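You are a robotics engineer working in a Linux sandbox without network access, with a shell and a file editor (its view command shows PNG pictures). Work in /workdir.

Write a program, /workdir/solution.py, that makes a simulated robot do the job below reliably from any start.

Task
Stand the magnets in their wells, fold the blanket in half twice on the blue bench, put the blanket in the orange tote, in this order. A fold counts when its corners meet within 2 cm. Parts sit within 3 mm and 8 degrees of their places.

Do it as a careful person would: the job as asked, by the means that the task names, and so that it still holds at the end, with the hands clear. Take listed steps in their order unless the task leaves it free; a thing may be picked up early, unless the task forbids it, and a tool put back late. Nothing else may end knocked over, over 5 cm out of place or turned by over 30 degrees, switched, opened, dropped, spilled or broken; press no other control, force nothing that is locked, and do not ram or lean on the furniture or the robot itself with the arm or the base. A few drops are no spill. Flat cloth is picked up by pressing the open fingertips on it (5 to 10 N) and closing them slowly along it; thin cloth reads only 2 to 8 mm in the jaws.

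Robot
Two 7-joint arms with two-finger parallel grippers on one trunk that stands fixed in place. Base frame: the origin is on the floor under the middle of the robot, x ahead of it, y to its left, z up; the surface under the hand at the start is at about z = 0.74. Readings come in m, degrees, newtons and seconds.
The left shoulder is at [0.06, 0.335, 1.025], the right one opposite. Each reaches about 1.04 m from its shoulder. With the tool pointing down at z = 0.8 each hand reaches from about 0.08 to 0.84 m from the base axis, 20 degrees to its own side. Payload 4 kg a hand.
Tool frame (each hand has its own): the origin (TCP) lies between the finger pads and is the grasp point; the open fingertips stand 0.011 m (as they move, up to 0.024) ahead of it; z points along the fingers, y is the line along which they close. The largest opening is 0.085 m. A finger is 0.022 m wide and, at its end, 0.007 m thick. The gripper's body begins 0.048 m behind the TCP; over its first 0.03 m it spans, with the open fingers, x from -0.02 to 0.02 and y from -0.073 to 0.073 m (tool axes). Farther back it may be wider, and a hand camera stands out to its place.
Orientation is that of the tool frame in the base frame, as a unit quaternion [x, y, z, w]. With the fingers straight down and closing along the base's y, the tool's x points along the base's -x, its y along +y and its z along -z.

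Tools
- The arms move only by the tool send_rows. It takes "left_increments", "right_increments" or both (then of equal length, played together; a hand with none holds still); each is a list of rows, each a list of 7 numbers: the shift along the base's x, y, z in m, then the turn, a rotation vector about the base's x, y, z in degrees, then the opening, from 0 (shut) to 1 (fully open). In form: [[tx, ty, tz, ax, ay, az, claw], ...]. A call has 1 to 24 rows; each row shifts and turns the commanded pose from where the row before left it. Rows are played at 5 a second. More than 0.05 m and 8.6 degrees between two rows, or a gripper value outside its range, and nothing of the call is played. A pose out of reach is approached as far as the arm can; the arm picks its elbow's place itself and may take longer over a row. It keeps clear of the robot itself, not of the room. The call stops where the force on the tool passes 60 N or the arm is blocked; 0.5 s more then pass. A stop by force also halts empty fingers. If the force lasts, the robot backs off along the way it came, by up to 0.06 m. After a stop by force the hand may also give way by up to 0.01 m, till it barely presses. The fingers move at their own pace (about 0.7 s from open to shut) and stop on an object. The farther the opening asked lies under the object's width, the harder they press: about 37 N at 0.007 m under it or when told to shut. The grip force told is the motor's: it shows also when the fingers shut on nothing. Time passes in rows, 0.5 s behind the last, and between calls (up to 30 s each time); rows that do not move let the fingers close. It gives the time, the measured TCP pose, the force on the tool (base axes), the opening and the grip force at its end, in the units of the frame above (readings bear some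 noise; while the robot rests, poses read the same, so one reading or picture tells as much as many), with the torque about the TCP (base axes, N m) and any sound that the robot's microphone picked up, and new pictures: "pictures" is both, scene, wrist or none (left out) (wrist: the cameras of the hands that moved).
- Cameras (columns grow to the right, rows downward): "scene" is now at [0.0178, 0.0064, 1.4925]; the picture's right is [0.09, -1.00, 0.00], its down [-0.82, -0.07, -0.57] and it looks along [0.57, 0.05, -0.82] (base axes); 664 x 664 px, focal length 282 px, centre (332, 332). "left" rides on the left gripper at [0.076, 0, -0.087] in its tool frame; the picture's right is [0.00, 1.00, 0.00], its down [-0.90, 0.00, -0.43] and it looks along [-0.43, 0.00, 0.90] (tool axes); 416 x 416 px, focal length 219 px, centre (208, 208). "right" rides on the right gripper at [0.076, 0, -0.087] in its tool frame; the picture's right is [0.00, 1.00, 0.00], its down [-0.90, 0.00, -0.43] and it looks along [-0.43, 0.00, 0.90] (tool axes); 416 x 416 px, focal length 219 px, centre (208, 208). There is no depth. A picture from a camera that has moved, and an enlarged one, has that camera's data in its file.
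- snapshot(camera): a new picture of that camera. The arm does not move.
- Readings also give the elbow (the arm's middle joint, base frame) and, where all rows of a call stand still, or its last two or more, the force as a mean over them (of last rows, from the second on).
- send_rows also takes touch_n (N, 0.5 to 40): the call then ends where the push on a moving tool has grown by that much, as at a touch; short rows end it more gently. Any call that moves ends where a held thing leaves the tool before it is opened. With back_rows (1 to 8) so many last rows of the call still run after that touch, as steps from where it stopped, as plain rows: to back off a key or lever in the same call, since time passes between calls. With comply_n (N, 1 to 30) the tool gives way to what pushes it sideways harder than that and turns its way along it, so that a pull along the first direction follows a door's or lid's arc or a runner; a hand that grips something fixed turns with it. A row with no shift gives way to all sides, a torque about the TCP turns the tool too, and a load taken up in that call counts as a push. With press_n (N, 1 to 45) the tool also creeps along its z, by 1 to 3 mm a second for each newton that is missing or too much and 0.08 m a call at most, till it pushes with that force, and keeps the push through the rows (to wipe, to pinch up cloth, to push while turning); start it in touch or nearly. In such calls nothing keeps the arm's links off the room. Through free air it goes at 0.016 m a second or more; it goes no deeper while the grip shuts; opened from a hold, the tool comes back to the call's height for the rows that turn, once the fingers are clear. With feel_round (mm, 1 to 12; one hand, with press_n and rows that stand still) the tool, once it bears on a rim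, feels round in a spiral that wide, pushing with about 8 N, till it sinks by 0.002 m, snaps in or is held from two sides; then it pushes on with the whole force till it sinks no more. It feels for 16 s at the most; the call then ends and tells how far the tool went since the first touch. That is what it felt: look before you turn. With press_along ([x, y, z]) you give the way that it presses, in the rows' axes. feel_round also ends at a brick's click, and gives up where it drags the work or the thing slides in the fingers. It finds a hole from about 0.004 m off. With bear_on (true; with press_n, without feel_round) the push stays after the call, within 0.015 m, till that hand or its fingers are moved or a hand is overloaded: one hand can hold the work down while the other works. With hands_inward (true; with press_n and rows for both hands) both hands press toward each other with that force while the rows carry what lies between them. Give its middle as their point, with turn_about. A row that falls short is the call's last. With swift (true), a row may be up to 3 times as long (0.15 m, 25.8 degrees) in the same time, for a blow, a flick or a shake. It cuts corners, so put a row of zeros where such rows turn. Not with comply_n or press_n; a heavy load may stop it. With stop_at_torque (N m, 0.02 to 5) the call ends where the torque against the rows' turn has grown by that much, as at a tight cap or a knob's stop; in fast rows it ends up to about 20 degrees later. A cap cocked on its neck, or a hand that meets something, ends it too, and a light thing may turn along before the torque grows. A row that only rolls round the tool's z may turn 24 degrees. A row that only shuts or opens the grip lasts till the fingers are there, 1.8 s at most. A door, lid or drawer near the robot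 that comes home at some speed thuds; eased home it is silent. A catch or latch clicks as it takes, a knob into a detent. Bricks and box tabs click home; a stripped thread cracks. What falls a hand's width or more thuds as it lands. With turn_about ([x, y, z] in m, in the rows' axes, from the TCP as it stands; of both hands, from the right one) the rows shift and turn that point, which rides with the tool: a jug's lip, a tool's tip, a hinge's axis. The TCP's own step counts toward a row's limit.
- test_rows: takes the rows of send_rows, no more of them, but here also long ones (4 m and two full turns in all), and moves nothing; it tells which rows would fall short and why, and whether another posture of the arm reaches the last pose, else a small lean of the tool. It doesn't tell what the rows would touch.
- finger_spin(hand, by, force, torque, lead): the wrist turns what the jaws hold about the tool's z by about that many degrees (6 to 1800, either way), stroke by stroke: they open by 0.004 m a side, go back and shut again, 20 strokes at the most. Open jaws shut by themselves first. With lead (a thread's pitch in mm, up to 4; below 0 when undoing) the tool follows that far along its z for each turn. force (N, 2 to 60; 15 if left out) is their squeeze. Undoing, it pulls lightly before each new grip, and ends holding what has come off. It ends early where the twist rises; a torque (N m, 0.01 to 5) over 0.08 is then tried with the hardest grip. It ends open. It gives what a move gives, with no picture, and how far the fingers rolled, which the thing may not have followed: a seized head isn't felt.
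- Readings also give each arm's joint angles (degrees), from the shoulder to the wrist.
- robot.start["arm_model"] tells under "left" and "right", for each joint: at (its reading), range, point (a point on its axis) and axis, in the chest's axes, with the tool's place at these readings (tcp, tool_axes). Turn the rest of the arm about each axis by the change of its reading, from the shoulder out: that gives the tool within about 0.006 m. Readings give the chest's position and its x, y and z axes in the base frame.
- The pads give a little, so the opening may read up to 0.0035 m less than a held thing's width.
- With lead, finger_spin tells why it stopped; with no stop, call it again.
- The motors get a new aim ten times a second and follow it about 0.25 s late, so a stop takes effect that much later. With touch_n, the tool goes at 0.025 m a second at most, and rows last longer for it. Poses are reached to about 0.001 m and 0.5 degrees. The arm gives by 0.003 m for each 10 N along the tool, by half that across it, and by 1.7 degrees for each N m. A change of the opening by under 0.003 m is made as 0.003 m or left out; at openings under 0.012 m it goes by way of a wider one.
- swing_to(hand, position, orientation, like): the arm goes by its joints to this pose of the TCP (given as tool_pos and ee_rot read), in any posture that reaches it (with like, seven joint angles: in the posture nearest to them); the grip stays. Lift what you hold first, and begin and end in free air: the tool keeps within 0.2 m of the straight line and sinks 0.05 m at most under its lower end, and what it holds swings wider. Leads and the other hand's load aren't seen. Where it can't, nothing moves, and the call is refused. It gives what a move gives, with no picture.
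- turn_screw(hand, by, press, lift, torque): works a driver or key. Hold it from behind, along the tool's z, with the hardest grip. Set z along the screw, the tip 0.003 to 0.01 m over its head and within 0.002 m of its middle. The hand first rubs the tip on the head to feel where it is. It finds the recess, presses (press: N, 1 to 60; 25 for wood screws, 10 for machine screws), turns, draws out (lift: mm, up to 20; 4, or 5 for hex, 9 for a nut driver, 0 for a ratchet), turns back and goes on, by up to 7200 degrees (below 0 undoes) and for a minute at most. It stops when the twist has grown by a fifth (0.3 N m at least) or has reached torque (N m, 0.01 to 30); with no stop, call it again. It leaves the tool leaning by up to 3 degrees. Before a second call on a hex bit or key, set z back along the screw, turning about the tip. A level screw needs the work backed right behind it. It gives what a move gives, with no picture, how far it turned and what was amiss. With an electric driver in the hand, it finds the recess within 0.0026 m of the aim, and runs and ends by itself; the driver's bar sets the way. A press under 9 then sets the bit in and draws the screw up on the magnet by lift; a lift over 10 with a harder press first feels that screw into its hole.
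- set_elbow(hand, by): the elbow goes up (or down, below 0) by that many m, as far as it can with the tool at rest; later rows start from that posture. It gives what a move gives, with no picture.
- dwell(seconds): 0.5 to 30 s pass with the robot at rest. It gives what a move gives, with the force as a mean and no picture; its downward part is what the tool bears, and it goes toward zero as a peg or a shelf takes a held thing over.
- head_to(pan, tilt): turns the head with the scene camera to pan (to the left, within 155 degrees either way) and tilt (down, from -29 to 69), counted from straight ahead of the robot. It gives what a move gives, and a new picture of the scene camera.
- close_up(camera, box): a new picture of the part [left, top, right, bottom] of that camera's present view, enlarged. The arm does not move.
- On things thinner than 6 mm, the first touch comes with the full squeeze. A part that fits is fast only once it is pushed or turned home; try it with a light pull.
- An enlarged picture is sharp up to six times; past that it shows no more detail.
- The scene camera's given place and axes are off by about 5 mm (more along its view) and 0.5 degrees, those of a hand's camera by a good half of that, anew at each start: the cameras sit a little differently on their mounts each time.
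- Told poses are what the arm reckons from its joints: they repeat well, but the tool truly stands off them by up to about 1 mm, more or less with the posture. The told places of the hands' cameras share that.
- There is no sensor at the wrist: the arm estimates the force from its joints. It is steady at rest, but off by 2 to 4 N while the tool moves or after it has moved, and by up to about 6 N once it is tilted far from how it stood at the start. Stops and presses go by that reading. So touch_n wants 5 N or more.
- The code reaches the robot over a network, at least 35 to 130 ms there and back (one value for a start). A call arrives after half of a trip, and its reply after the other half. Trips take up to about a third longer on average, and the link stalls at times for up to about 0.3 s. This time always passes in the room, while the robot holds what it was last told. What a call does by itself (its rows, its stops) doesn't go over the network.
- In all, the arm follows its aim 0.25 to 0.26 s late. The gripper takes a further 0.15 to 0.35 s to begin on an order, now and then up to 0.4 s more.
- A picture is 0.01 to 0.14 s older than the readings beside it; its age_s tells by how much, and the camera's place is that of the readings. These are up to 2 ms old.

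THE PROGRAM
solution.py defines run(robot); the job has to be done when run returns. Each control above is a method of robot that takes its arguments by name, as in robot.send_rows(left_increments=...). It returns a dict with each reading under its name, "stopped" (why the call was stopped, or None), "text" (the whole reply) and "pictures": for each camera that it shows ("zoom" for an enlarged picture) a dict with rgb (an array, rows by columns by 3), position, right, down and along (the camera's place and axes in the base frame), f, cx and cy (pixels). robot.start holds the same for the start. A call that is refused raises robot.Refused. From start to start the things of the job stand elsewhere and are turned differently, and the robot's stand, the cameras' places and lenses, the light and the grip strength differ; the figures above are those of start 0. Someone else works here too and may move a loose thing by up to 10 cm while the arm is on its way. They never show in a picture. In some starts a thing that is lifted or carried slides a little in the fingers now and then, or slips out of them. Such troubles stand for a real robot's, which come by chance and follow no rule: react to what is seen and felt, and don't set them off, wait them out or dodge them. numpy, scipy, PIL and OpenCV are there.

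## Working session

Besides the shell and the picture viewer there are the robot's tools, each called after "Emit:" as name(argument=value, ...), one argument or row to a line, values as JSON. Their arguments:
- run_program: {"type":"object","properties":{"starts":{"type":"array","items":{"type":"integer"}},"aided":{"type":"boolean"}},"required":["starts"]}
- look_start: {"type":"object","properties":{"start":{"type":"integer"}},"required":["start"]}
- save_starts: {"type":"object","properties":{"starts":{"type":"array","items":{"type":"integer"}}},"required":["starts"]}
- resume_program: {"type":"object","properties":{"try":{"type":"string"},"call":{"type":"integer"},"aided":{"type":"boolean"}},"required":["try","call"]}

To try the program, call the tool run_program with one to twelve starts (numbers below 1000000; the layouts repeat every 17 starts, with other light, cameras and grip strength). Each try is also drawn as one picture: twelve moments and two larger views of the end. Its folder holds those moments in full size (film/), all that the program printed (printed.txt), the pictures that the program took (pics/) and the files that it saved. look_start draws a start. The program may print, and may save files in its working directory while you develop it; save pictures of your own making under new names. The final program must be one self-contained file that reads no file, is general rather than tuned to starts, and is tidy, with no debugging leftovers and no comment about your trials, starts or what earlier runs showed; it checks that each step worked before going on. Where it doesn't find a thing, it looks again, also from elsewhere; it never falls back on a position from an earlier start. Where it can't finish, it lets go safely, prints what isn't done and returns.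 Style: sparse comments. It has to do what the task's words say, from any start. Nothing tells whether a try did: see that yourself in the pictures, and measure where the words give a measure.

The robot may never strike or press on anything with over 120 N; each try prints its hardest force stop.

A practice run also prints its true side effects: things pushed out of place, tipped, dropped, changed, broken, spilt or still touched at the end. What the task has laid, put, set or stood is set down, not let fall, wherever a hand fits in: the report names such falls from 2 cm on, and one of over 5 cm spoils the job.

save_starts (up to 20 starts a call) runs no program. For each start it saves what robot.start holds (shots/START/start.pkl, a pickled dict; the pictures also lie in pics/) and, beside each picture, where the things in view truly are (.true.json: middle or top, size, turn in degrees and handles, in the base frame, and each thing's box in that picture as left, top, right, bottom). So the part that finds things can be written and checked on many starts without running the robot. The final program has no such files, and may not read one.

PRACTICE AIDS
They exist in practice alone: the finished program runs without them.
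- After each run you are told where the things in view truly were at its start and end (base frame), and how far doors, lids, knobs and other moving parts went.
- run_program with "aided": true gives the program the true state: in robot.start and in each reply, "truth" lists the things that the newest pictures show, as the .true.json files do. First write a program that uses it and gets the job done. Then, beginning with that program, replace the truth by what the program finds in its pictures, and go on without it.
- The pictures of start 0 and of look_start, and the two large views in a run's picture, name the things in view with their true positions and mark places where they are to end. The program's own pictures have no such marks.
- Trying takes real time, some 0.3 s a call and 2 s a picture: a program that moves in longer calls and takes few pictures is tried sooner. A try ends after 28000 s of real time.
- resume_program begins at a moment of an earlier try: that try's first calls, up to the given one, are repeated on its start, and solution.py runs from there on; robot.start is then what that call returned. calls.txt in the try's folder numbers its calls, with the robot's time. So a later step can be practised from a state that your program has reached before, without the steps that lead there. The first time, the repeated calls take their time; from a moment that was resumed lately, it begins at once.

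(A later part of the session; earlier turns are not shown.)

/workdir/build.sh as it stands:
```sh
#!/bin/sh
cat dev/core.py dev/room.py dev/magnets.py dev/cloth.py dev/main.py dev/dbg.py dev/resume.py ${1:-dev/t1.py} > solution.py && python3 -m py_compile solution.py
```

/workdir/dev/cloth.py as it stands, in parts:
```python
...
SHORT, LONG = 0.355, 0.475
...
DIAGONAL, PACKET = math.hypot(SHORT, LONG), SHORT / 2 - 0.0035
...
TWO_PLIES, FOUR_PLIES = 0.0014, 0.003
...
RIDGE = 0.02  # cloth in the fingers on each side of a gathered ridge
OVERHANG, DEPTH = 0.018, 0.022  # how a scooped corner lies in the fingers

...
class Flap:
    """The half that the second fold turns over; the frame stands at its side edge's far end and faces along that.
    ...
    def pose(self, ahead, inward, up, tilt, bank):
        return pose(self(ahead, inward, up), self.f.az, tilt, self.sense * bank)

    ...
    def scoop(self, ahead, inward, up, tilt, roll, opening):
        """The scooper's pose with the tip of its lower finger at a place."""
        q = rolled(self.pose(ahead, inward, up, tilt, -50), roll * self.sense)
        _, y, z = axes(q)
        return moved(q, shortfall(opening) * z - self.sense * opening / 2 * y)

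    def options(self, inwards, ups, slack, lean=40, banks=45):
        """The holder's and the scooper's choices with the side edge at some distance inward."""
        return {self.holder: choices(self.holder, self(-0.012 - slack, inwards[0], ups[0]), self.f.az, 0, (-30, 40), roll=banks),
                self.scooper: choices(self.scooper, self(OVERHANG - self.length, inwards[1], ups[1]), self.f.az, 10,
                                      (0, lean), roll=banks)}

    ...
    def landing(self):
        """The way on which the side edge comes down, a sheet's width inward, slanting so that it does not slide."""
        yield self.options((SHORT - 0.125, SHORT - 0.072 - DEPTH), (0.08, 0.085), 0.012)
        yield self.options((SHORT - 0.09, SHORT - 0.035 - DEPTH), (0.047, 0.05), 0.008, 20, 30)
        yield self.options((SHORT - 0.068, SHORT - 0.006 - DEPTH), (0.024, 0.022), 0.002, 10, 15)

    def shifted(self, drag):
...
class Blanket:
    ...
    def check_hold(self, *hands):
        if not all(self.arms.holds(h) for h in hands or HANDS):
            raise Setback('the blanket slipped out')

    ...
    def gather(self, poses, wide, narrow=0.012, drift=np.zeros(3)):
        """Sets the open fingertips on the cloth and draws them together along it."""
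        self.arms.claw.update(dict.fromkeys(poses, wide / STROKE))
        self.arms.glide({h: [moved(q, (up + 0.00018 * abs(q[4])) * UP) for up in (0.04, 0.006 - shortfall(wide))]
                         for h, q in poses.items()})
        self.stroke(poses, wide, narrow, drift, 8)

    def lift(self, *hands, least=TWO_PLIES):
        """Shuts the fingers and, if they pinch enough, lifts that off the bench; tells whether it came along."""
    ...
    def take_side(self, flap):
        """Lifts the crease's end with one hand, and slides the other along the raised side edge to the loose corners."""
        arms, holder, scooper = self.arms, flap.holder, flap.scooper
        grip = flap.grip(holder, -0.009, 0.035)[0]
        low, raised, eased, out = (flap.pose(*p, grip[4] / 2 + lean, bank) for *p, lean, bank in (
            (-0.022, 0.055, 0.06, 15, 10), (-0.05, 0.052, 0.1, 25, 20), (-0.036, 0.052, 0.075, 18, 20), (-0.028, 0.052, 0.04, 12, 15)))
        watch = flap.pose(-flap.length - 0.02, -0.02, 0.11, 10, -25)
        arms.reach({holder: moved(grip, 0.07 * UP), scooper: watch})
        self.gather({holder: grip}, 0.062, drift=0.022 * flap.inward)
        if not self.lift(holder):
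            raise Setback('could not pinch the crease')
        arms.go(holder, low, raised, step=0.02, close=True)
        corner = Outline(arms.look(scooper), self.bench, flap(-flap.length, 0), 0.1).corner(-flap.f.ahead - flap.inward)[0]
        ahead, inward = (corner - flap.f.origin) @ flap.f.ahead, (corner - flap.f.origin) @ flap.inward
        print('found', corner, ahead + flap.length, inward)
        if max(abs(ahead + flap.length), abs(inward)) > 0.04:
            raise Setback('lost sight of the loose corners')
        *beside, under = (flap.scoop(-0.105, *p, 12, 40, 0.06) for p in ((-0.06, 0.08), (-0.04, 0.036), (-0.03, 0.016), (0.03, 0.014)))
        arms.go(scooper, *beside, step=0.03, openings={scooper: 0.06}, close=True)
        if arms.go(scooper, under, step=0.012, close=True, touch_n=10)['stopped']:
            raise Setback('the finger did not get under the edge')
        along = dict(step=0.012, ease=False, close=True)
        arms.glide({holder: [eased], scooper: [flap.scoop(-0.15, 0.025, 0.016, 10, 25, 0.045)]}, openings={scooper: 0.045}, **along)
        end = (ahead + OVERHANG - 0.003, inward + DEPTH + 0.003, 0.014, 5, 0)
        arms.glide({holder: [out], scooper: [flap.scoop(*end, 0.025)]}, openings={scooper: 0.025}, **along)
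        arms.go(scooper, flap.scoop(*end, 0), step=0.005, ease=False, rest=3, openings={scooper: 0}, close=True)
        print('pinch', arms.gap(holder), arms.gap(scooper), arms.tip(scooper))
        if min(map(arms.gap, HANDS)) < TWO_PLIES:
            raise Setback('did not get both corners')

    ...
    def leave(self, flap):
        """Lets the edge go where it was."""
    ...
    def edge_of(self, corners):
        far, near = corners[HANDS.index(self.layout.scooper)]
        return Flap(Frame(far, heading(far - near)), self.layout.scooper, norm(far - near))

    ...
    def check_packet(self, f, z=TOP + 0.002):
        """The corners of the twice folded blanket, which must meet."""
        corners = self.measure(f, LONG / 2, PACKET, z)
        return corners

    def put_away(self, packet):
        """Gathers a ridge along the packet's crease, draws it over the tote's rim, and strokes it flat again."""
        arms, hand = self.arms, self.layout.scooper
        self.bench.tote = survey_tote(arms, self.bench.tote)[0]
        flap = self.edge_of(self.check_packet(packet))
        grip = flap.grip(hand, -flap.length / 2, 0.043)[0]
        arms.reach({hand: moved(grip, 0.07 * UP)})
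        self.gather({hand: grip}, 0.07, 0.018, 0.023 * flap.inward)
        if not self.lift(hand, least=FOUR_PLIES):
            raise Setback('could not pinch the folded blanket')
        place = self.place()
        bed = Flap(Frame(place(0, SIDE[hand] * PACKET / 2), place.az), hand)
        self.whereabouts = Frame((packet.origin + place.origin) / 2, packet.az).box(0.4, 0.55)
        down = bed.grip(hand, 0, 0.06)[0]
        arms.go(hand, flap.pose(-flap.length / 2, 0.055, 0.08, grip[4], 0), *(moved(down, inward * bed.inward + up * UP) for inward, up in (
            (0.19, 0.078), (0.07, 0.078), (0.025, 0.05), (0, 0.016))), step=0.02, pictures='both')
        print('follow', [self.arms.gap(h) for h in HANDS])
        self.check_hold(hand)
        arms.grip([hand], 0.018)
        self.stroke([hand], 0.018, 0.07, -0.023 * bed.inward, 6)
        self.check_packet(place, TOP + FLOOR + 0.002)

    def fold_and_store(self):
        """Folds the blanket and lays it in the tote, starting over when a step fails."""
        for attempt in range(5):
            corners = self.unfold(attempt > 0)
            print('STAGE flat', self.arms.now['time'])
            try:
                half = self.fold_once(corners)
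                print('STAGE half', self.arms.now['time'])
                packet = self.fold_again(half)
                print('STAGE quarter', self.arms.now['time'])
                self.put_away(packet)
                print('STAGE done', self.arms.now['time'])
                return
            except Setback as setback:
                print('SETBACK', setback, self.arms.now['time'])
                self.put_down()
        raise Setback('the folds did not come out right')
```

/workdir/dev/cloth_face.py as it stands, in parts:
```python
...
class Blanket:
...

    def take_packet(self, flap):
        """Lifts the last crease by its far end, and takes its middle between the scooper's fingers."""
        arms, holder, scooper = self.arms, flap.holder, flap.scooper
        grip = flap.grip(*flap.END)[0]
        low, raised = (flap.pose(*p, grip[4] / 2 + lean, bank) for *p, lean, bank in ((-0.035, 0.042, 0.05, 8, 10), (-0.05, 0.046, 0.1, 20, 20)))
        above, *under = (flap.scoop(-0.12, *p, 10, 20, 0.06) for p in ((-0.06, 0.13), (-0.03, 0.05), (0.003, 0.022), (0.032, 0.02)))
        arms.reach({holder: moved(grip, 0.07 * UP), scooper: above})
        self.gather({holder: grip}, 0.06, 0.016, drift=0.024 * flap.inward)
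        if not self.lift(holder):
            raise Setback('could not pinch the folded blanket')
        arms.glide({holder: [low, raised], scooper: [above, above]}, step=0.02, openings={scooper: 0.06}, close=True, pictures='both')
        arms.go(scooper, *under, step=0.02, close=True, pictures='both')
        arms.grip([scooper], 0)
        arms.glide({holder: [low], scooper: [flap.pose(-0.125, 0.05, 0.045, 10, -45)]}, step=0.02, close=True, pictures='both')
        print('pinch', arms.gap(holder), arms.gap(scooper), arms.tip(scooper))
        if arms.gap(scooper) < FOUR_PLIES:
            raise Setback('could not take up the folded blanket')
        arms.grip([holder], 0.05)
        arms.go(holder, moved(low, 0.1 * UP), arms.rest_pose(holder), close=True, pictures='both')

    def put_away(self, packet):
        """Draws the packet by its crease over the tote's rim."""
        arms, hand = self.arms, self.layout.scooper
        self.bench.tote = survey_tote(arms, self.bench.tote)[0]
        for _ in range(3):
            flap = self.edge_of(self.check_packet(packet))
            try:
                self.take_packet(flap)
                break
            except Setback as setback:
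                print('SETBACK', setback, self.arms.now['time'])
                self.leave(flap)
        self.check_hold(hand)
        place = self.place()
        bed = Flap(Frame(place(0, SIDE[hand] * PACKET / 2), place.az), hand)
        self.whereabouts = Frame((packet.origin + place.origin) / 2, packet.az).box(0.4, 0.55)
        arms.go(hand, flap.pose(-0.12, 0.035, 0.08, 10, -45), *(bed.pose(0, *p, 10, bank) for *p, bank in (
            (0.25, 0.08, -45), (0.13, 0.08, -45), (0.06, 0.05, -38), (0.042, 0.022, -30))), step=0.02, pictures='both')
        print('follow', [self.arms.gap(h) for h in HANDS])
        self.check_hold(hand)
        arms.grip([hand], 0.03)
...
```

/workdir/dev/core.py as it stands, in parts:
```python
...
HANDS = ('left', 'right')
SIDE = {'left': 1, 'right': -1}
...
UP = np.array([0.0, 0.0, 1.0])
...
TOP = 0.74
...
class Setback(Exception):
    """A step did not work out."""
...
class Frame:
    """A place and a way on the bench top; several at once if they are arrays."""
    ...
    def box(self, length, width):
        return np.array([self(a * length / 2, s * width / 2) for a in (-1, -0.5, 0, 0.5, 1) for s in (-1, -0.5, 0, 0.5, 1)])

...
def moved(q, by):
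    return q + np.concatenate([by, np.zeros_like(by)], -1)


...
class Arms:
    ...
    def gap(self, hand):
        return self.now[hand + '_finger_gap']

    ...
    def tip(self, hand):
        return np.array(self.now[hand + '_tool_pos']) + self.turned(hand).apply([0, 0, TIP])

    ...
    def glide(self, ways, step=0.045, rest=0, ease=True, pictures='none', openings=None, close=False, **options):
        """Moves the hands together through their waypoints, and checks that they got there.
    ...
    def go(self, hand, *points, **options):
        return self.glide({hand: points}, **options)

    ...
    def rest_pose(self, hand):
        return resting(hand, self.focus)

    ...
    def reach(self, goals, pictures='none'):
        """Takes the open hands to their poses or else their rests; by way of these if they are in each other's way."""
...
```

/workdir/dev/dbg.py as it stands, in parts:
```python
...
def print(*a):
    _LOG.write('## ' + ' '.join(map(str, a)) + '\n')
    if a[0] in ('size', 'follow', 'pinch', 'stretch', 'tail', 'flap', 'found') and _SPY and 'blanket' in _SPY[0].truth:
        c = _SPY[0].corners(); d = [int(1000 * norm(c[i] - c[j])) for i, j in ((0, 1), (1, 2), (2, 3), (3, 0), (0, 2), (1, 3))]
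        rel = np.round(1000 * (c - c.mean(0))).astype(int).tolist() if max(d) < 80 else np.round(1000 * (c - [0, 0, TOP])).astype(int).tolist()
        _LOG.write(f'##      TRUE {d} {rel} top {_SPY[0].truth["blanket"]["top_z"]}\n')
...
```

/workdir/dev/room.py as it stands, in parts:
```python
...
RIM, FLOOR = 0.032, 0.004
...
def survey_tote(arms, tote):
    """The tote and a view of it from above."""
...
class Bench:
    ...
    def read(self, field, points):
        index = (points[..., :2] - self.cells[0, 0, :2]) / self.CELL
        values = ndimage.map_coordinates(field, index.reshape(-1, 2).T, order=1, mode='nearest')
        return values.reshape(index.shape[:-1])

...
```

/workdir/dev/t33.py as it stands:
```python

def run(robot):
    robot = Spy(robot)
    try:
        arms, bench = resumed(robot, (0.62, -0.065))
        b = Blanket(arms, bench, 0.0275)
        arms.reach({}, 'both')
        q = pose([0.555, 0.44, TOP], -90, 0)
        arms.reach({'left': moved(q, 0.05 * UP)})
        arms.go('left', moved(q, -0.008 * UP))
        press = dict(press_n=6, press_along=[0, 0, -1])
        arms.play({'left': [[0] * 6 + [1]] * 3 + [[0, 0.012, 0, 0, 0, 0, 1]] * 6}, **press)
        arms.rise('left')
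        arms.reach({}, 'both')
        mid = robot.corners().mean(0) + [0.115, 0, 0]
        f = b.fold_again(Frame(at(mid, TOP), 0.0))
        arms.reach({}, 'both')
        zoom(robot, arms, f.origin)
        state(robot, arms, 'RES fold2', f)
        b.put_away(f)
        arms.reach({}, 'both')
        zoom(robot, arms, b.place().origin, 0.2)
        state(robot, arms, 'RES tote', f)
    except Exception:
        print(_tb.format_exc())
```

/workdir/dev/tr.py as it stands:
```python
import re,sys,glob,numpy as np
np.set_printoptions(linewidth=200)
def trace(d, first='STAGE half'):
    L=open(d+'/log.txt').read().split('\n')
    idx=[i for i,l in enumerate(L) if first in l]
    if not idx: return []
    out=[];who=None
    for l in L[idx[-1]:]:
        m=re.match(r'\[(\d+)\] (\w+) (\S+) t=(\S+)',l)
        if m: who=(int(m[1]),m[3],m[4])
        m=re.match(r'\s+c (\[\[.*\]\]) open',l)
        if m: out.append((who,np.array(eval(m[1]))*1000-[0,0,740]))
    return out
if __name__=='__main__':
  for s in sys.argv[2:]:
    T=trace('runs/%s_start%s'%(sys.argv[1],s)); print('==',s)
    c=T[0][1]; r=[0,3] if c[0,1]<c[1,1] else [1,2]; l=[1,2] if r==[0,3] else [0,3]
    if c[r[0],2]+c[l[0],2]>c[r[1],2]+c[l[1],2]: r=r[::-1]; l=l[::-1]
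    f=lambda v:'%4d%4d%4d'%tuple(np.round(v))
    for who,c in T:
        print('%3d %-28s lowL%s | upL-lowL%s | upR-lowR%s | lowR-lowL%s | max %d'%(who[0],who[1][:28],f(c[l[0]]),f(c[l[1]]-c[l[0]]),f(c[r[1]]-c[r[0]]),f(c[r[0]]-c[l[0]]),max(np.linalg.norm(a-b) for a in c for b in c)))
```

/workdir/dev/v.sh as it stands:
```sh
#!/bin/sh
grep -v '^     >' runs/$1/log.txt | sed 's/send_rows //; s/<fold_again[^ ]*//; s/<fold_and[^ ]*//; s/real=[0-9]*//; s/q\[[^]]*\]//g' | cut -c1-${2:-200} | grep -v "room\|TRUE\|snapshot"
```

View /workdir/v/a.png

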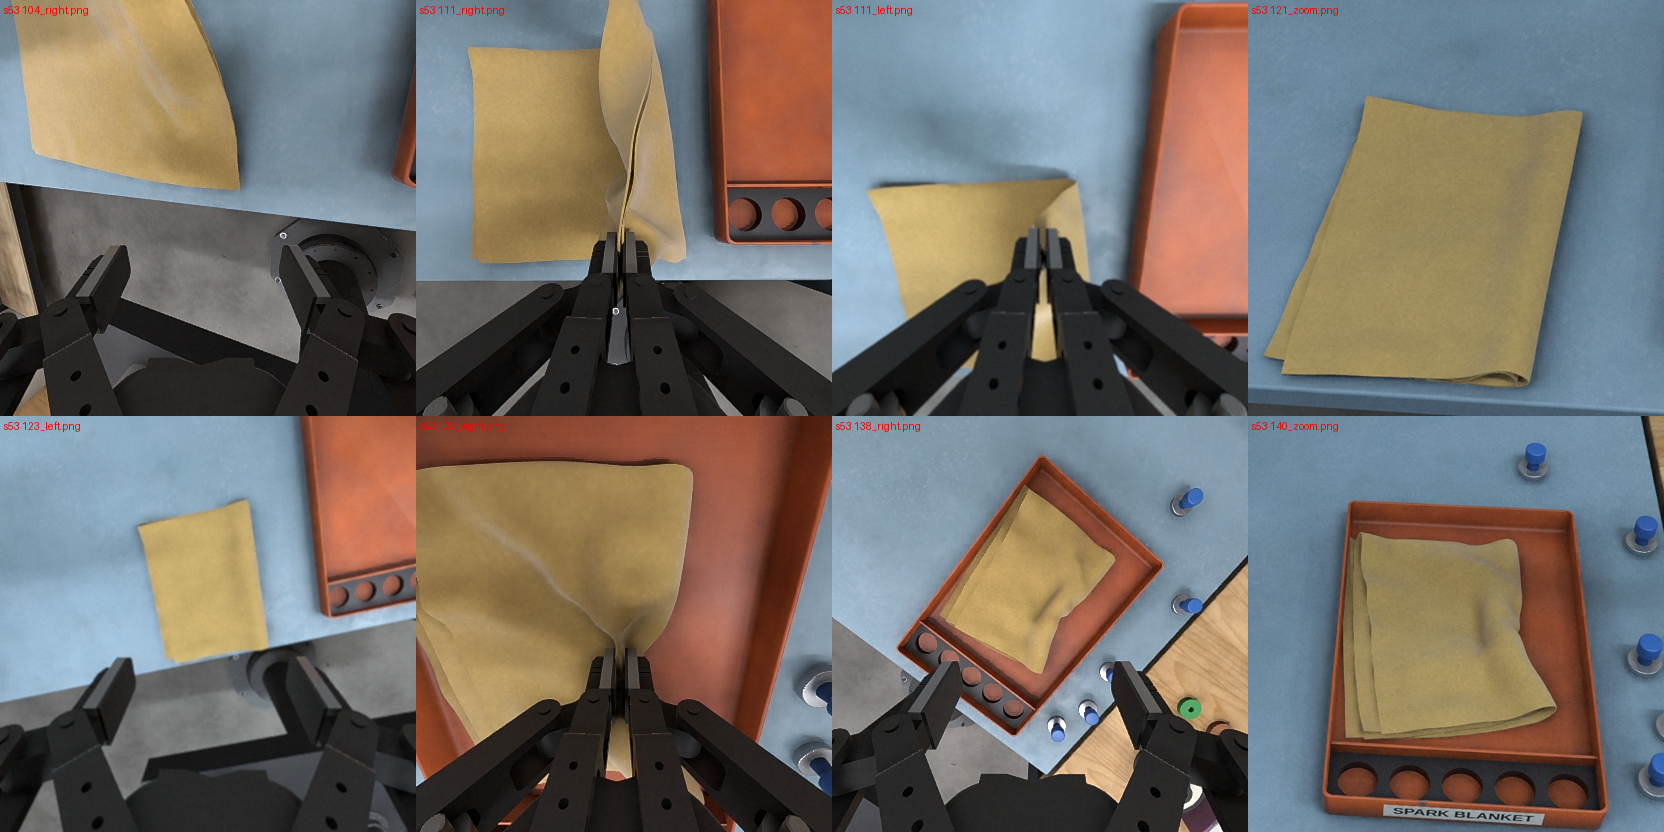

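```bash
cd /workdir && cat dev/skew.py; for s in 69 70 71 73 75 77 80 82 83; do python3 dev/tr.py 082 $s | sed -n '1,2p' | cut -c1-130; grep -h "^## refine\|^## half\|STAGE half" runs/082_start$s/log.txt | tail -4 | tr '\n' ' '; echo; done
```

```text
import sys,re,glob,ast,numpy as np
np.set_printoptions(precision=1,suppress=True,linewidth=200)
for d in sorted([g for a in sys.argv[1:] for g in glob.glob(f'runs/{a}_*')]):
    try: L=[l for l in open(d+'/log.txt') if l.startswith('##')]
    except: continue
    for i,l in enumerate(L[:-2]):
        if l.startswith('## size') and 'TRUE' in L[i+1]:
            arr=[np.array(x.replace(',',' ').split(),float) for x in re.findall(r'\[([^\]]*)\]',l)]
            if len(arr)<5: continue
            t=np.array(ast.literal_eval(re.search(r'\] (\[\[.*\]\])',L[i+1]).group(1)),float)
            dd=ast.literal_eval(re.search(r'TRUE (\[[^\]]*\])',L[i+1]).group(1))
            if 'STAGE flat' not in L[i+2]: continue
            c=arr[-1].reshape(2,2,2)
            e=t[1]-t[0]+t[2]-t[3]; f=t[3]-t[0]+t[2]-t[1]; face=np.sign(np.cross(e,f)[2])
            tsk=np.degrees(np.arcsin(e@f/np.linalg.norm(e)/np.linalg.norm(f)))
            long=(c[:,1]-c[:,0]).mean(0); long/=np.linalg.norm(long); left=np.array([-long[1],long[0]])
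            sk=[np.degrees(np.arctan(((c[0,k]-c[1,k])@long)/((c[0,k]-c[1,k])@left))) for k in (0,1)]
            print(d[5:],'face %+d'%face,'true %.2f'%tsk,'measured*face (sure, other)',np.round(np.array(sk)*face,2).tolist(),arr[0],dd)
== 69
138 gather<take_half<fold_again< lowL 385 380   7 | upL-lowL   0   6  -2 | upR-lowR  14  21   2 | lowR-lowL  -5-353  -6 | max 359
## refine left 2.6 ## refine right -6.3 ## half [1.1, 0.3, 0.2, 0.0, 0.9, 0.5, 0.0, 0.9] ## STAGE half 318.9 
== 70
199 gather<take_half<fold_again< lowL 431 556   3 | upL-lowL   0  -1   2 | upR-lowR  -2  -1   2 | lowR-lowL   6-351  -2 | max 352
## half [2.4, 0.2, 0.1, 0.0, 0.0, 1.6, 0.0, 0.0] ## STAGE half 503.7 
== 71
188 gather<take_half<fold_again< lowL 430 473   1 | upL-lowL   1  -1  14 | upR-lowR  -1   2   2 | lowR-lowL   4-356   0 | max 356
## refine left -1.4 ## refine right -6.7 ## half [0.6, 0.3, 0.1, 0.0, 0.1, 1.0, 0.0, 0.0] ## STAGE half 416.3 
== 73
164 gather<take_half<fold_again< lowL 414 375   1 | upL-lowL  -1  -3   2 | upR-lowR  -2  -3   1 | lowR-lowL   3-356   0 | max 359
## refine left 2.8 ## refine right 1.3 ## half [0.7, 0.3, 0.2, 0.0, 0.9, 0.7, 0.0, 0.2] ## STAGE half 383.7 
== 75
207 gather<take_half<fold_again< lowL 409 195   1 | upL-lowL   0   4   2 | upR-lowR   0   3  10 | lowR-lowL  -4-356   0 | max 360
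## refine left -10.1 ## refine right 4.4 ## half [0.7, 0.3, 0.3, 0.8, 3.5, 0.8, 0.0, 0.7] ## STAGE half 505.2 
== 77
162 gather<take_half<fold_again< lowL 370 100   3 | upL-lowL  -1   5   0 | upR-lowR   2   6   8 | lowR-lowL -11-354  -2 | max 359
## refine left -0.2 ## refine right -4.4 ## half [1.7, 0.3, 0.3, 0.0, 4.9, 1.2, 0.0, 0.8] ## STAGE half 370.1 
== 80
169 gather<take_half<fold_again< lowL 393 356   4 | upL-lowL   1   1   2 | upR-lowR -10 -11   5 | lowR-lowL  16-341   8 | max 353
## refine left 6.2 ## refine right 5.8 ## half [1.3, 0.3, 0.3, 0.0, 0.9, 0.6, 0.0, 0.5] ## STAGE half 413.9 
== 82
150 gather<take_half<fold_again< lowL 454 431   1 | upL-lowL  -3  -5   1 | upR-lowR  -6  -6   2 | lowR-lowL   7-354   2 | max 360
## refine left 2.9 ## refine right -3.9 ## half [0.7, 0.3, 0.1, 0.0, 0.4, 1.0, 0.0, 0.0] ## STAGE half 344.1 
== 83
279 gather<take_half<fold_again< lowL 452 380   1 | upL-lowL  -6   5   7 | upR-lowR   2  11  14 | lowR-lowL -11-354   0 | max 359
## refine left 0.4 ## refine right -7.4 ## half [0.7, 0.3, 0.1, 0.0, 0.9, 0.9, 0.0, 0.0] ## STAGE half 712.5 
```

```bash
cd /workdir && cp dev/cloth.py dev/cloth_v088.py && cat > dev/ed.py <<'EOF'
class Ed:
    def __init__(e, path): e.path=path; e.s=open(path).read()
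    def between(e,a,b,new):
        i=e.s.index(a); j=e.s.index(b,i); e.s=e.s[:i]+new+e.s[j:]
    def rep(e,a,b):
        assert e.s.count(a)==1,(a,e.s.count(a)); e.s=e.s.replace(a,b)
    def save(e): open(e.path,'w').write(e.s)
EOF
cat > /tmp/e.py <<'EOF'
exec(open('dev/ed.py').read())
e=Ed('dev/cloth.py')
e.rep("OVERHANG, DEPTH = 0.018, 0.022", "OVERHANG, DEPTH = 0.018, 0.023")
e.rep("end = (ahead + OVERHANG - 0.003, inward + DEPTH + 0.003,", "end = (ahead + OVERHANG - 0.006, inward + DEPTH + 0.007,")
e.rep("""        yield self.options((SHORT - 0.068, SHORT - 0.006 - DEPTH), (0.024, 0.022), 0.002, 10, 15)
""", """        for back, up in ((0.005, 0.022), (0.003, 0.012)):
            yield self.options((SHORT - 0.068, SHORT - back - DEPTH), (0.024, up), 0.002, 10, 15)
""")
e.between("    def put_away(self", "    def fold_and_store(self", '''    def take_packet(self, flap):
        """Lifts the last crease by its far end, and takes its middle between the scooper's fingers."""
        arms, holder, scooper = self.arms, flap.holder, flap.scooper
        grip = flap.grip(holder, -0.014, 0.039)[0]
        raised, eased = (flap.pose(*p, grip[4] / 2 + lean, 15) for *p, lean in ((-0.028, 0.072, 0.07, 20), (-0.012, 0.06, 0.05, 15)))
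        above, *under = (flap.scoop(-0.115, *p, 10, 20, 0.06) for p in ((-0.06, 0.12), (-0.03, 0.04), (-0.005, 0.014), (0.05, 0.013)))
        arms.reach({holder: moved(grip, 0.07 * UP), scooper: above})
        self.gather({holder: grip}, 0.062, 0.016, 0.02 * flap.inward)
        if not self.lift(holder):
            raise Setback('could not pinch the folded blanket')
        arms.glide({holder: [raised], scooper: [above]}, step=0.02, openings={scooper: 0.06}, close=True, pictures='both')
        arms.go(scooper, *under, step=0.02, close=True, pictures='both')
        held = flap.pose(-flap.length / 2, 0.05, 0.03, 10, -50)
        arms.glide({holder: [eased], scooper: [held]}, step=0.006, ease=False, rest=4, openings={scooper: 0}, close=True, pictures='both')
        print('pinch', arms.gap(holder), arms.gap(scooper), arms.tip(scooper))
        if arms.gap(scooper) < FOUR_PLIES:
            raise Setback('could not take up the folded blanket')
        arms.grip([holder], 0.06)
        arms.go(holder, moved(eased, 0.1 * UP), arms.rest_pose(holder), close=True, pictures='both')

    def put_away(self, packet):
        """Draws the packet by its crease over the tote's rim."""
        arms, hand = self.arms, self.layout.scooper
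        self.bench.tote = survey_tote(arms, self.bench.tote)[0]
        for _ in range(3):
            flap = self.edge_of(self.check_packet(packet))
            try:
                self.take_packet(flap)
                break
            except Setback as setback:
                print('SETBACK', setback, self.arms.now['time'])
                self.leave(flap)
        self.check_hold(hand)
        place = self.place()
        bed = Flap(Frame(place(0, SIDE[hand] * PACKET / 2), place.az), hand)
        self.whereabouts = Frame((packet.origin + place.origin) / 2, packet.az).box(0.4, 0.55)
        arms.go(hand, flap.pose(-flap.length / 2, 0.03, 0.075, 10, -45), *(bed.pose(0, *p, 10, bank) for *p, bank in (
            (0.24, 0.075, -45), (0.14, 0.075, -45), (0.08, 0.05, -42), (0.06, 0.022, -38))), step=0.02, pictures='both')
        print('follow', [self.arms.gap(h) for h in HANDS])
        self.check_hold(hand)
        arms.go(hand, bed.pose(0, 0.052, 0.026, 10, -35), step=0.003, ease=False, openings={hand: 0.04})
        arms.go(hand, bed.pose(0, 0.02, 0.05, 10, -30), bed.pose(0, 0, 0.12, 10, -10), step=0.015)
        self.check_packet(place, TOP + FLOOR + 0.002)

''')
e.save()
EOF
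python3 /tmp/e.py && ./build.sh dev/t33.py
```

```text
(no output)
```

Emit:
resume_program(
  try="068_start53",
  call=63,
  aided=true,
)

```text
start 53: the program ran to its end; ended at 315 s after 52 calls; force stops 0; side effects: none; picture: runs/089_start53/film.png
truly, at the start (base frame, m): magnet middle [0.494, -0.23, 0.757], turned -92.0 degrees; magnet middle [0.55, -0.253, 0.757], turned 2.0 degrees; magnet middle [0.622, -0.236, 0.757], turned -80.0 degrees; magnet middle [0.886, -0.148, 0.757], turned -121.0 degrees; magnet middle [0.778, -0.253, 0.757], turned -119.0 degrees; blanket middle [0.64, 0.321, 0.765], its own corners [[0.501, 0.353, 0.741], [0.606, 0.287, 0.741], [0.72, 0.382, 0.741], [0.679, 0.27, 0.756]], 19% lying open; blue bench top [0.725, 0.434, 0.74], turned 90.0 degrees; orange tote top [0.648, -0.065, 0.744], turned -90.0 degrees; small wire spool middle [0.55, -0.428, 0.769], turned -90.0 degrees; tote middle [0.62, -0.065, 0.756], turned -90.0 degrees; spool washer middle [0.66, -0.385, 0.745], turned -90.0 degrees; brake disc middle [0.66, -0.46, 0.745], turned -90.0 degrees
truly, at the end (base frame, m): magnet middle [0.494, -0.23, 0.757], turned -92.0 degrees; magnet middle [0.55, -0.253, 0.757], turned 2.0 degrees; magnet middle [0.622, -0.236, 0.757], turned -80.0 degrees; magnet middle [0.886, -0.148, 0.757], turned -121.0 degrees; magnet middle [0.778, -0.253, 0.757], turned -119.0 degrees; blanket middle [0.651, -0.049, 0.75], its own corners [[0.534, 0.022, 0.745], [0.528, 0.01, 0.749], [0.524, 0.026, 0.751], [0.53, 0.014, 0.745]], 25% lying open; blue bench top [0.725, 0.434, 0.74], turned 90.0 degrees; orange tote top [0.648, -0.065, 0.744], turned -90.0 degrees; fire grate middle [0.48, 0.7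, 0.752], turned 0.0 degrees; small wire spool middle [0.55, -0.428, 0.769], turned -90.0 degrees; spool washer middle [0.66, -0.385, 0.745], turned -90.0 degrees; flue top middle [0.6, 0.697, 0.75], turned -90.0 degrees; brake disc middle [0.66, -0.46, 0.745], turned -90.0 degrees; tote middle [0.62, -0.065, 0.756], turned -90.0 degrees; firebrick liner middle [0.74, 0.674, 0.803], turned -90.0 degrees; firebrick liner middle [0.74, 0.726, 0.803], turned -90.0 degrees
```

```bash
cd /workdir; dev/v.sh 089_start53 | sed -n '/^\[20\]/,$p'; ls runs/089_start53/pics | grep png | tr '\n' ' '
```

```text
[20] take_side t=236.7   | r [0.4563 0.1985 0.7542] F[0.9, 3.1, 2.6] gap 0.0028 g29.5 
     c [[0.471, 0.53, 0.741], [0.431, 0.184, 0.766], [0.431, 0.178, 0.772], [0.464, 0.522, 0.741]] open 0.46 top 0.795
## pinch 0.0032 0.0028 [0.4563 0.1985 0.7542]
[21] through<turn_over t=241.8  right+left | l [0.6411 0.1447 0.8344] F[1.3, -2.9, -0.8] gap 0.0028 g29.9  | r [0.4512 0.1483 0.8395] F[0.9, -0.7, 0.0] gap 0.0028 g30.2 
     c [[0.425, 0.301, 0.741], [0.421, 0.148, 0.845], [0.417, 0.149, 0.852], [0.421, 0.291, 0.741]] open 0.3 top 0.87
## follow [0.0028, 0.0028]
## found [0.6545 0.3154 0.74  ] [0.4254 0.2989 0.74  ] -0.002212156503260315 0.25
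[22] through<turn_over t=244.8   | l [0.6451 0.2467 0.7638] F[-0.8, -1.1, -0.8] gap 0.0028 g30.2  | r [0.4462 0.2745 0.7528] F[3.7, -0.2, 2.5] gap 0.0028 g29.9 
     c [[0.431, 0.309, 0.741], [0.42, 0.268, 0.768], [0.419, 0.266, 0.776], [0.427, 0.3, 0.742]] open 0.25 top 0.779
## follow [0.0028, 0.0028]
[23] grip<sweep_off<turn_over t=246.2   | l [0.6457 0.2464 0.7643] F[-0.3, -1.4, -1.7] gap 0.012 g0.2 
     c [[0.429, 0.308, 0.741], [0.418, 0.268, 0.768], [0.417, 0.267, 0.776], [0.425, 0.299, 0.743]] open 0.25 top 0.778
[24] sweep_off<turn_over t=249.7   | l [0.6388 0.3364 0.8443] F[1.9, -2.6, -2.3] gap 0.026 g0.0 
     c [[0.429, 0.308, 0.741], [0.419, 0.268, 0.768], [0.417, 0.266, 0.776], [0.425, 0.299, 0.743]] open 0.25 top 0.779
[25] brush<turn_over t=251.2   | r [0.4438 0.2946 0.7538] F[0.6, -0.7, 0.0] gap 0.0405 g0.1 
     c [[0.429, 0.312, 0.741], [0.422, 0.306, 0.747], [0.417, 0.316, 0.748], [0.424, 0.303, 0.743]] open 0.26 top 0.768
[26] brush<turn_over t=253.0   | r [0.4247 0.3303 0.7975] F[0.4, 2.2, 0.1] gap 0.0405 g0.1 
     c [[0.423, 0.338, 0.741], [0.417, 0.34, 0.746], [0.412, 0.343, 0.745], [0.418, 0.329, 0.742]] open 0.26 top 0.768
[27] rise<turn_over t=254.6   | l [0.639  0.3365 0.8601] F[1.9, -1.1, -3.7] gap 0.026 g0.1  | r [0.4246 0.3303 0.8602] F[1.1, 2.6, 0.0] gap 0.0405 g0.0 
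[28] reach t=258.7  scene+right+left | l [0.4345 0.6652 1.06  ] F[2.9, -0.5, -1.1] gap 0.0851 g0.0  | r [ 0.5579 -0.2771  1.0598] F[0.1, 1.6, -0.3] gap 0.0851 g0.0 
[30] close_up zoom t=None  zoom
## RES fold2 [[6, 0, -3], [0, 3, 2], [-5, 6, 1], [0, -9, -2]] worst 16 mid [418, 338, 744] [0.0851, 0.0851] 0.768 0.26
[31] reach<view_at<overlook<survey_tote<put_away t=261.2  right | r [ 0.59   -0.0905  1.0973] F[1.6, -0.5, -0.7] gap 0.0851 g0.0 
## shift right None [0.9668 1.     0.9966]
## tote [ 0.6187 -0.0656  0.74  ] 0.19563528895378113 0.34480956196784973 0.22782260179519653 True
[32] reach<view_at<overlook<inspect<measure t=264.6  right+left | l [0.5076 0.2281 0.9948] F[1.7, -0.4, -0.6] gap 0.0851 g0.0  | r [ 0.5567 -0.2771  1.0594] F[1.6, -0.3, -1.2] gap 0.0851 g0.1 
## shift left None [0.995  1.     0.9773]
## size [-1.513  14.4041] [4.9249 1.5823] [1.0157 3.3697 0.827  1.2049] [0.6541 0.3184 0.419  0.3389 0.6334 0.1407 0.3828 0.167 ]
[33] reach<take_packet<put_away t=267.9   | l [0.6239 0.181  0.8103] F[1.4, -3.2, -0.6] gap 0.0851 g0.0  | r [0.5063 0.1178 0.878 ] F[1.2, -0.1, 1.1] gap 0.0851 g0.2 
[34] gather<take_packet<put_away t=269.4   | l [0.623  0.1815 0.7401] F[1.7, -1.3, -0.6] gap 0.0621 g0.1 
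     c [[0.423, 0.338, 0.741], [0.417, 0.339, 0.747], [0.412, 0.343, 0.745], [0.418, 0.329, 0.742]] open 0.26 top 0.768
[35] stroke<gather<take_packet<put_away t=270.8   | l [0.625  0.1816 0.7359] F[-1.2, -0.8, 7.8] gap 0.0633 g2.8 
     c [[0.424, 0.337, 0.741], [0.417, 0.337, 0.747], [0.412, 0.342, 0.745], [0.418, 0.328, 0.742]] open 0.26 top 0.768
[36] stroke<gather<take_packet<put_away t=273.0   | l [0.6276 0.1986 0.7428] F[1.1, -2.9, 8.3] gap 0.0163 g4.6 
     c [[0.427, 0.332, 0.741], [0.419, 0.329, 0.746], [0.416, 0.338, 0.744], [0.422, 0.324, 0.742]] open 0.23 top 0.768
## pinch [(0.0163, 8.3)]
[37] lift<take_packet<put_away t=274.5   | l [0.6272 0.1996 0.7426] F[0.9, -3.6, 6.4] gap 0.006 g20.0 
     c [[0.426, 0.332, 0.741], [0.418, 0.328, 0.746], [0.414, 0.337, 0.744], [0.421, 0.323, 0.742]] open 0.23 top 0.768
## lifted [(0.006, 20.0)]
[38] lift<take_packet<put_away t=275.5   | l [0.6256 0.2013 0.7617] F[-1.5, -2.7, -1.3] gap 0.006 g19.6 
     c [[0.424, 0.332, 0.741], [0.415, 0.328, 0.746], [0.412, 0.337, 0.744], [0.419, 0.324, 0.742]] open 0.23 top 0.781
## lifted [(0.006, 19.6)]
[39] take_packet<put_away t=277.6  scene+right+left | l [0.6131 0.2159 0.8102] F[1.2, -2.1, -2.3] gap 0.006 g18.7  | r [0.5057 0.1171 0.8767] F[2.3, -1.1, 1.5] gap 0.06 g0.0 
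     c [[0.426, 0.333, 0.741], [0.418, 0.33, 0.746], [0.415, 0.338, 0.745], [0.421, 0.324, 0.742]] open 0.21 top 0.831
[40] take_packet<put_away t=280.6  scene+right | r [0.5177 0.2274 0.7699] F[0.0, 1.0, 1.3] gap 0.06 g0.1 
     c [[0.427, 0.333, 0.741], [0.419, 0.33, 0.746], [0.415, 0.338, 0.745], [0.421, 0.324, 0.742]] open 0.21 top 0.831
[41] take_packet<put_away t=283.0  scene+right+left | l [0.6256 0.1999 0.7889] F[-0.4, -2.9, -1.7] gap 0.006 g19.1  | r [0.5156 0.2027 0.7703] F[5.0, 3.4, 0.7] gap 0.0129 g28.5 
     c [[0.431, 0.333, 0.741], [0.423, 0.331, 0.746], [0.42, 0.339, 0.745], [0.425, 0.325, 0.742]] open 0.22 top 0.809
## pinch 0.006 0.0129 [0.5156 0.2027 0.7703]
[42] grip<take_packet<put_away t=284.4   | l [0.6273 0.2015 0.7895] F[1.2, -2.5, -1.8] gap 0.06 g0.2 
     c [[0.428, 0.33, 0.741], [0.419, 0.325, 0.745], [0.417, 0.338, 0.744], [0.423, 0.323, 0.742]] open 0.23 top 0.797
[43] take_packet<put_away t=288.7  scene+left | l [0.4352 0.6656 1.0608] F[3.4, -0.4, -0.5] gap 0.06 g0.0 
     c [[0.428, 0.33, 0.741], [0.419, 0.325, 0.745], [0.417, 0.338, 0.744], [0.423, 0.322, 0.742]] open 0.23 top 0.797
[44] put_away t=294.4  scene+right | r [ 0.6465 -0.0925  0.7664] F[-0.1, 1.3, 1.5] gap 0.0039 g4.3 
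     c [[0.534, 0.021, 0.745], [0.528, 0.009, 0.749], [0.524, 0.025, 0.751], [0.531, 0.012, 0.745]] open 0.23 top 0.797
## follow [0.06, 0.0039]
[45] put_away t=295.6   | r [ 0.6462 -0.1006  0.7701] F[0.9, 0.2, -1.9] gap 0.04 g0.0 
     c [[0.534, 0.021, 0.745], [0.528, 0.009, 0.749], [0.524, 0.025, 0.751], [0.53, 0.013, 0.745]] open 0.25 top 0.792
[46] put_away t=298.3   | r [ 0.6468 -0.1524  0.8641] F[-0.3, 0.6, -0.9] gap 0.04 g0.1 
     c [[0.534, 0.022, 0.745], [0.528, 0.01, 0.749], [0.524, 0.026, 0.751], [0.53, 0.014, 0.745]] open 0.25 top 0.785
[47] rise<reach<view_at<overlook<inspect t=299.8   | r [ 0.6469 -0.1527  0.8792] F[0.2, 1.4, -0.4] gap 0.0851 g0.1 
[48] reach<view_at<overlook<inspect<measure t=301.0   | l [0.4354 0.6652 1.0605] F[3.3, -0.5, -0.6] gap 0.0851 g0.1 
[49] swing_to swing<reach<view_at<overlook<inspect t=310.7   | r [ 0.5566 -0.2766  1.0602] F[-0.5, 1.7, -1.1] gap 0.0851 g0.0 
[50] reach<view_at<overlook<inspect<measure t=312.9  right | r [ 0.6155 -0.0904  0.9632] F[0.1, 0.0, 2.1] gap 0.0851 g0.1 
## shift right None [0.9668 1.     0.9966]
## size [  4.4002 -21.8847] [ 2.0892 10.1353] [1.2334 1.5654 1.4779 2.346 ] [ 0.7604  0.0471  0.5192  0.0295  0.7685 -0.1288  0.554  -0.1513]
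[51] reach t=315.4  scene+right | r [ 0.5563 -0.2772  1.0608] F[1.2, 0.3, 0.6] gap 0.0851 g0.1 
[52] close_up zoom t=None  zoom
## RES tote [[5, 4, -3], [-2, -8, 1], [-4, 8, 3], [1, -4, -3]] worst 17 mid [529, 18, 748] [0.0851, 0.0851] 0.785 0.25
087_left.png 087_right.png 088_left.png 088_right.png 088_scene.png 094_left.png 094_scene.png 095_left.png 104_right.png 111_left.png 111_right.png 119_left.png 119_right.png 119_scene.png 120_scene.png 121_zoom.png 122_right.png 123_left.png 123_right.png 131_left.png 131_right.png 131_scene.png 132_right.png 132_scene.png 133_left.png 133_right.png 133_scene.png 135_left.png 135_scene.png 136_right.png 136_scene.png 143_right.png 144_right.png 144_scene.png 145_zoom.png 
```

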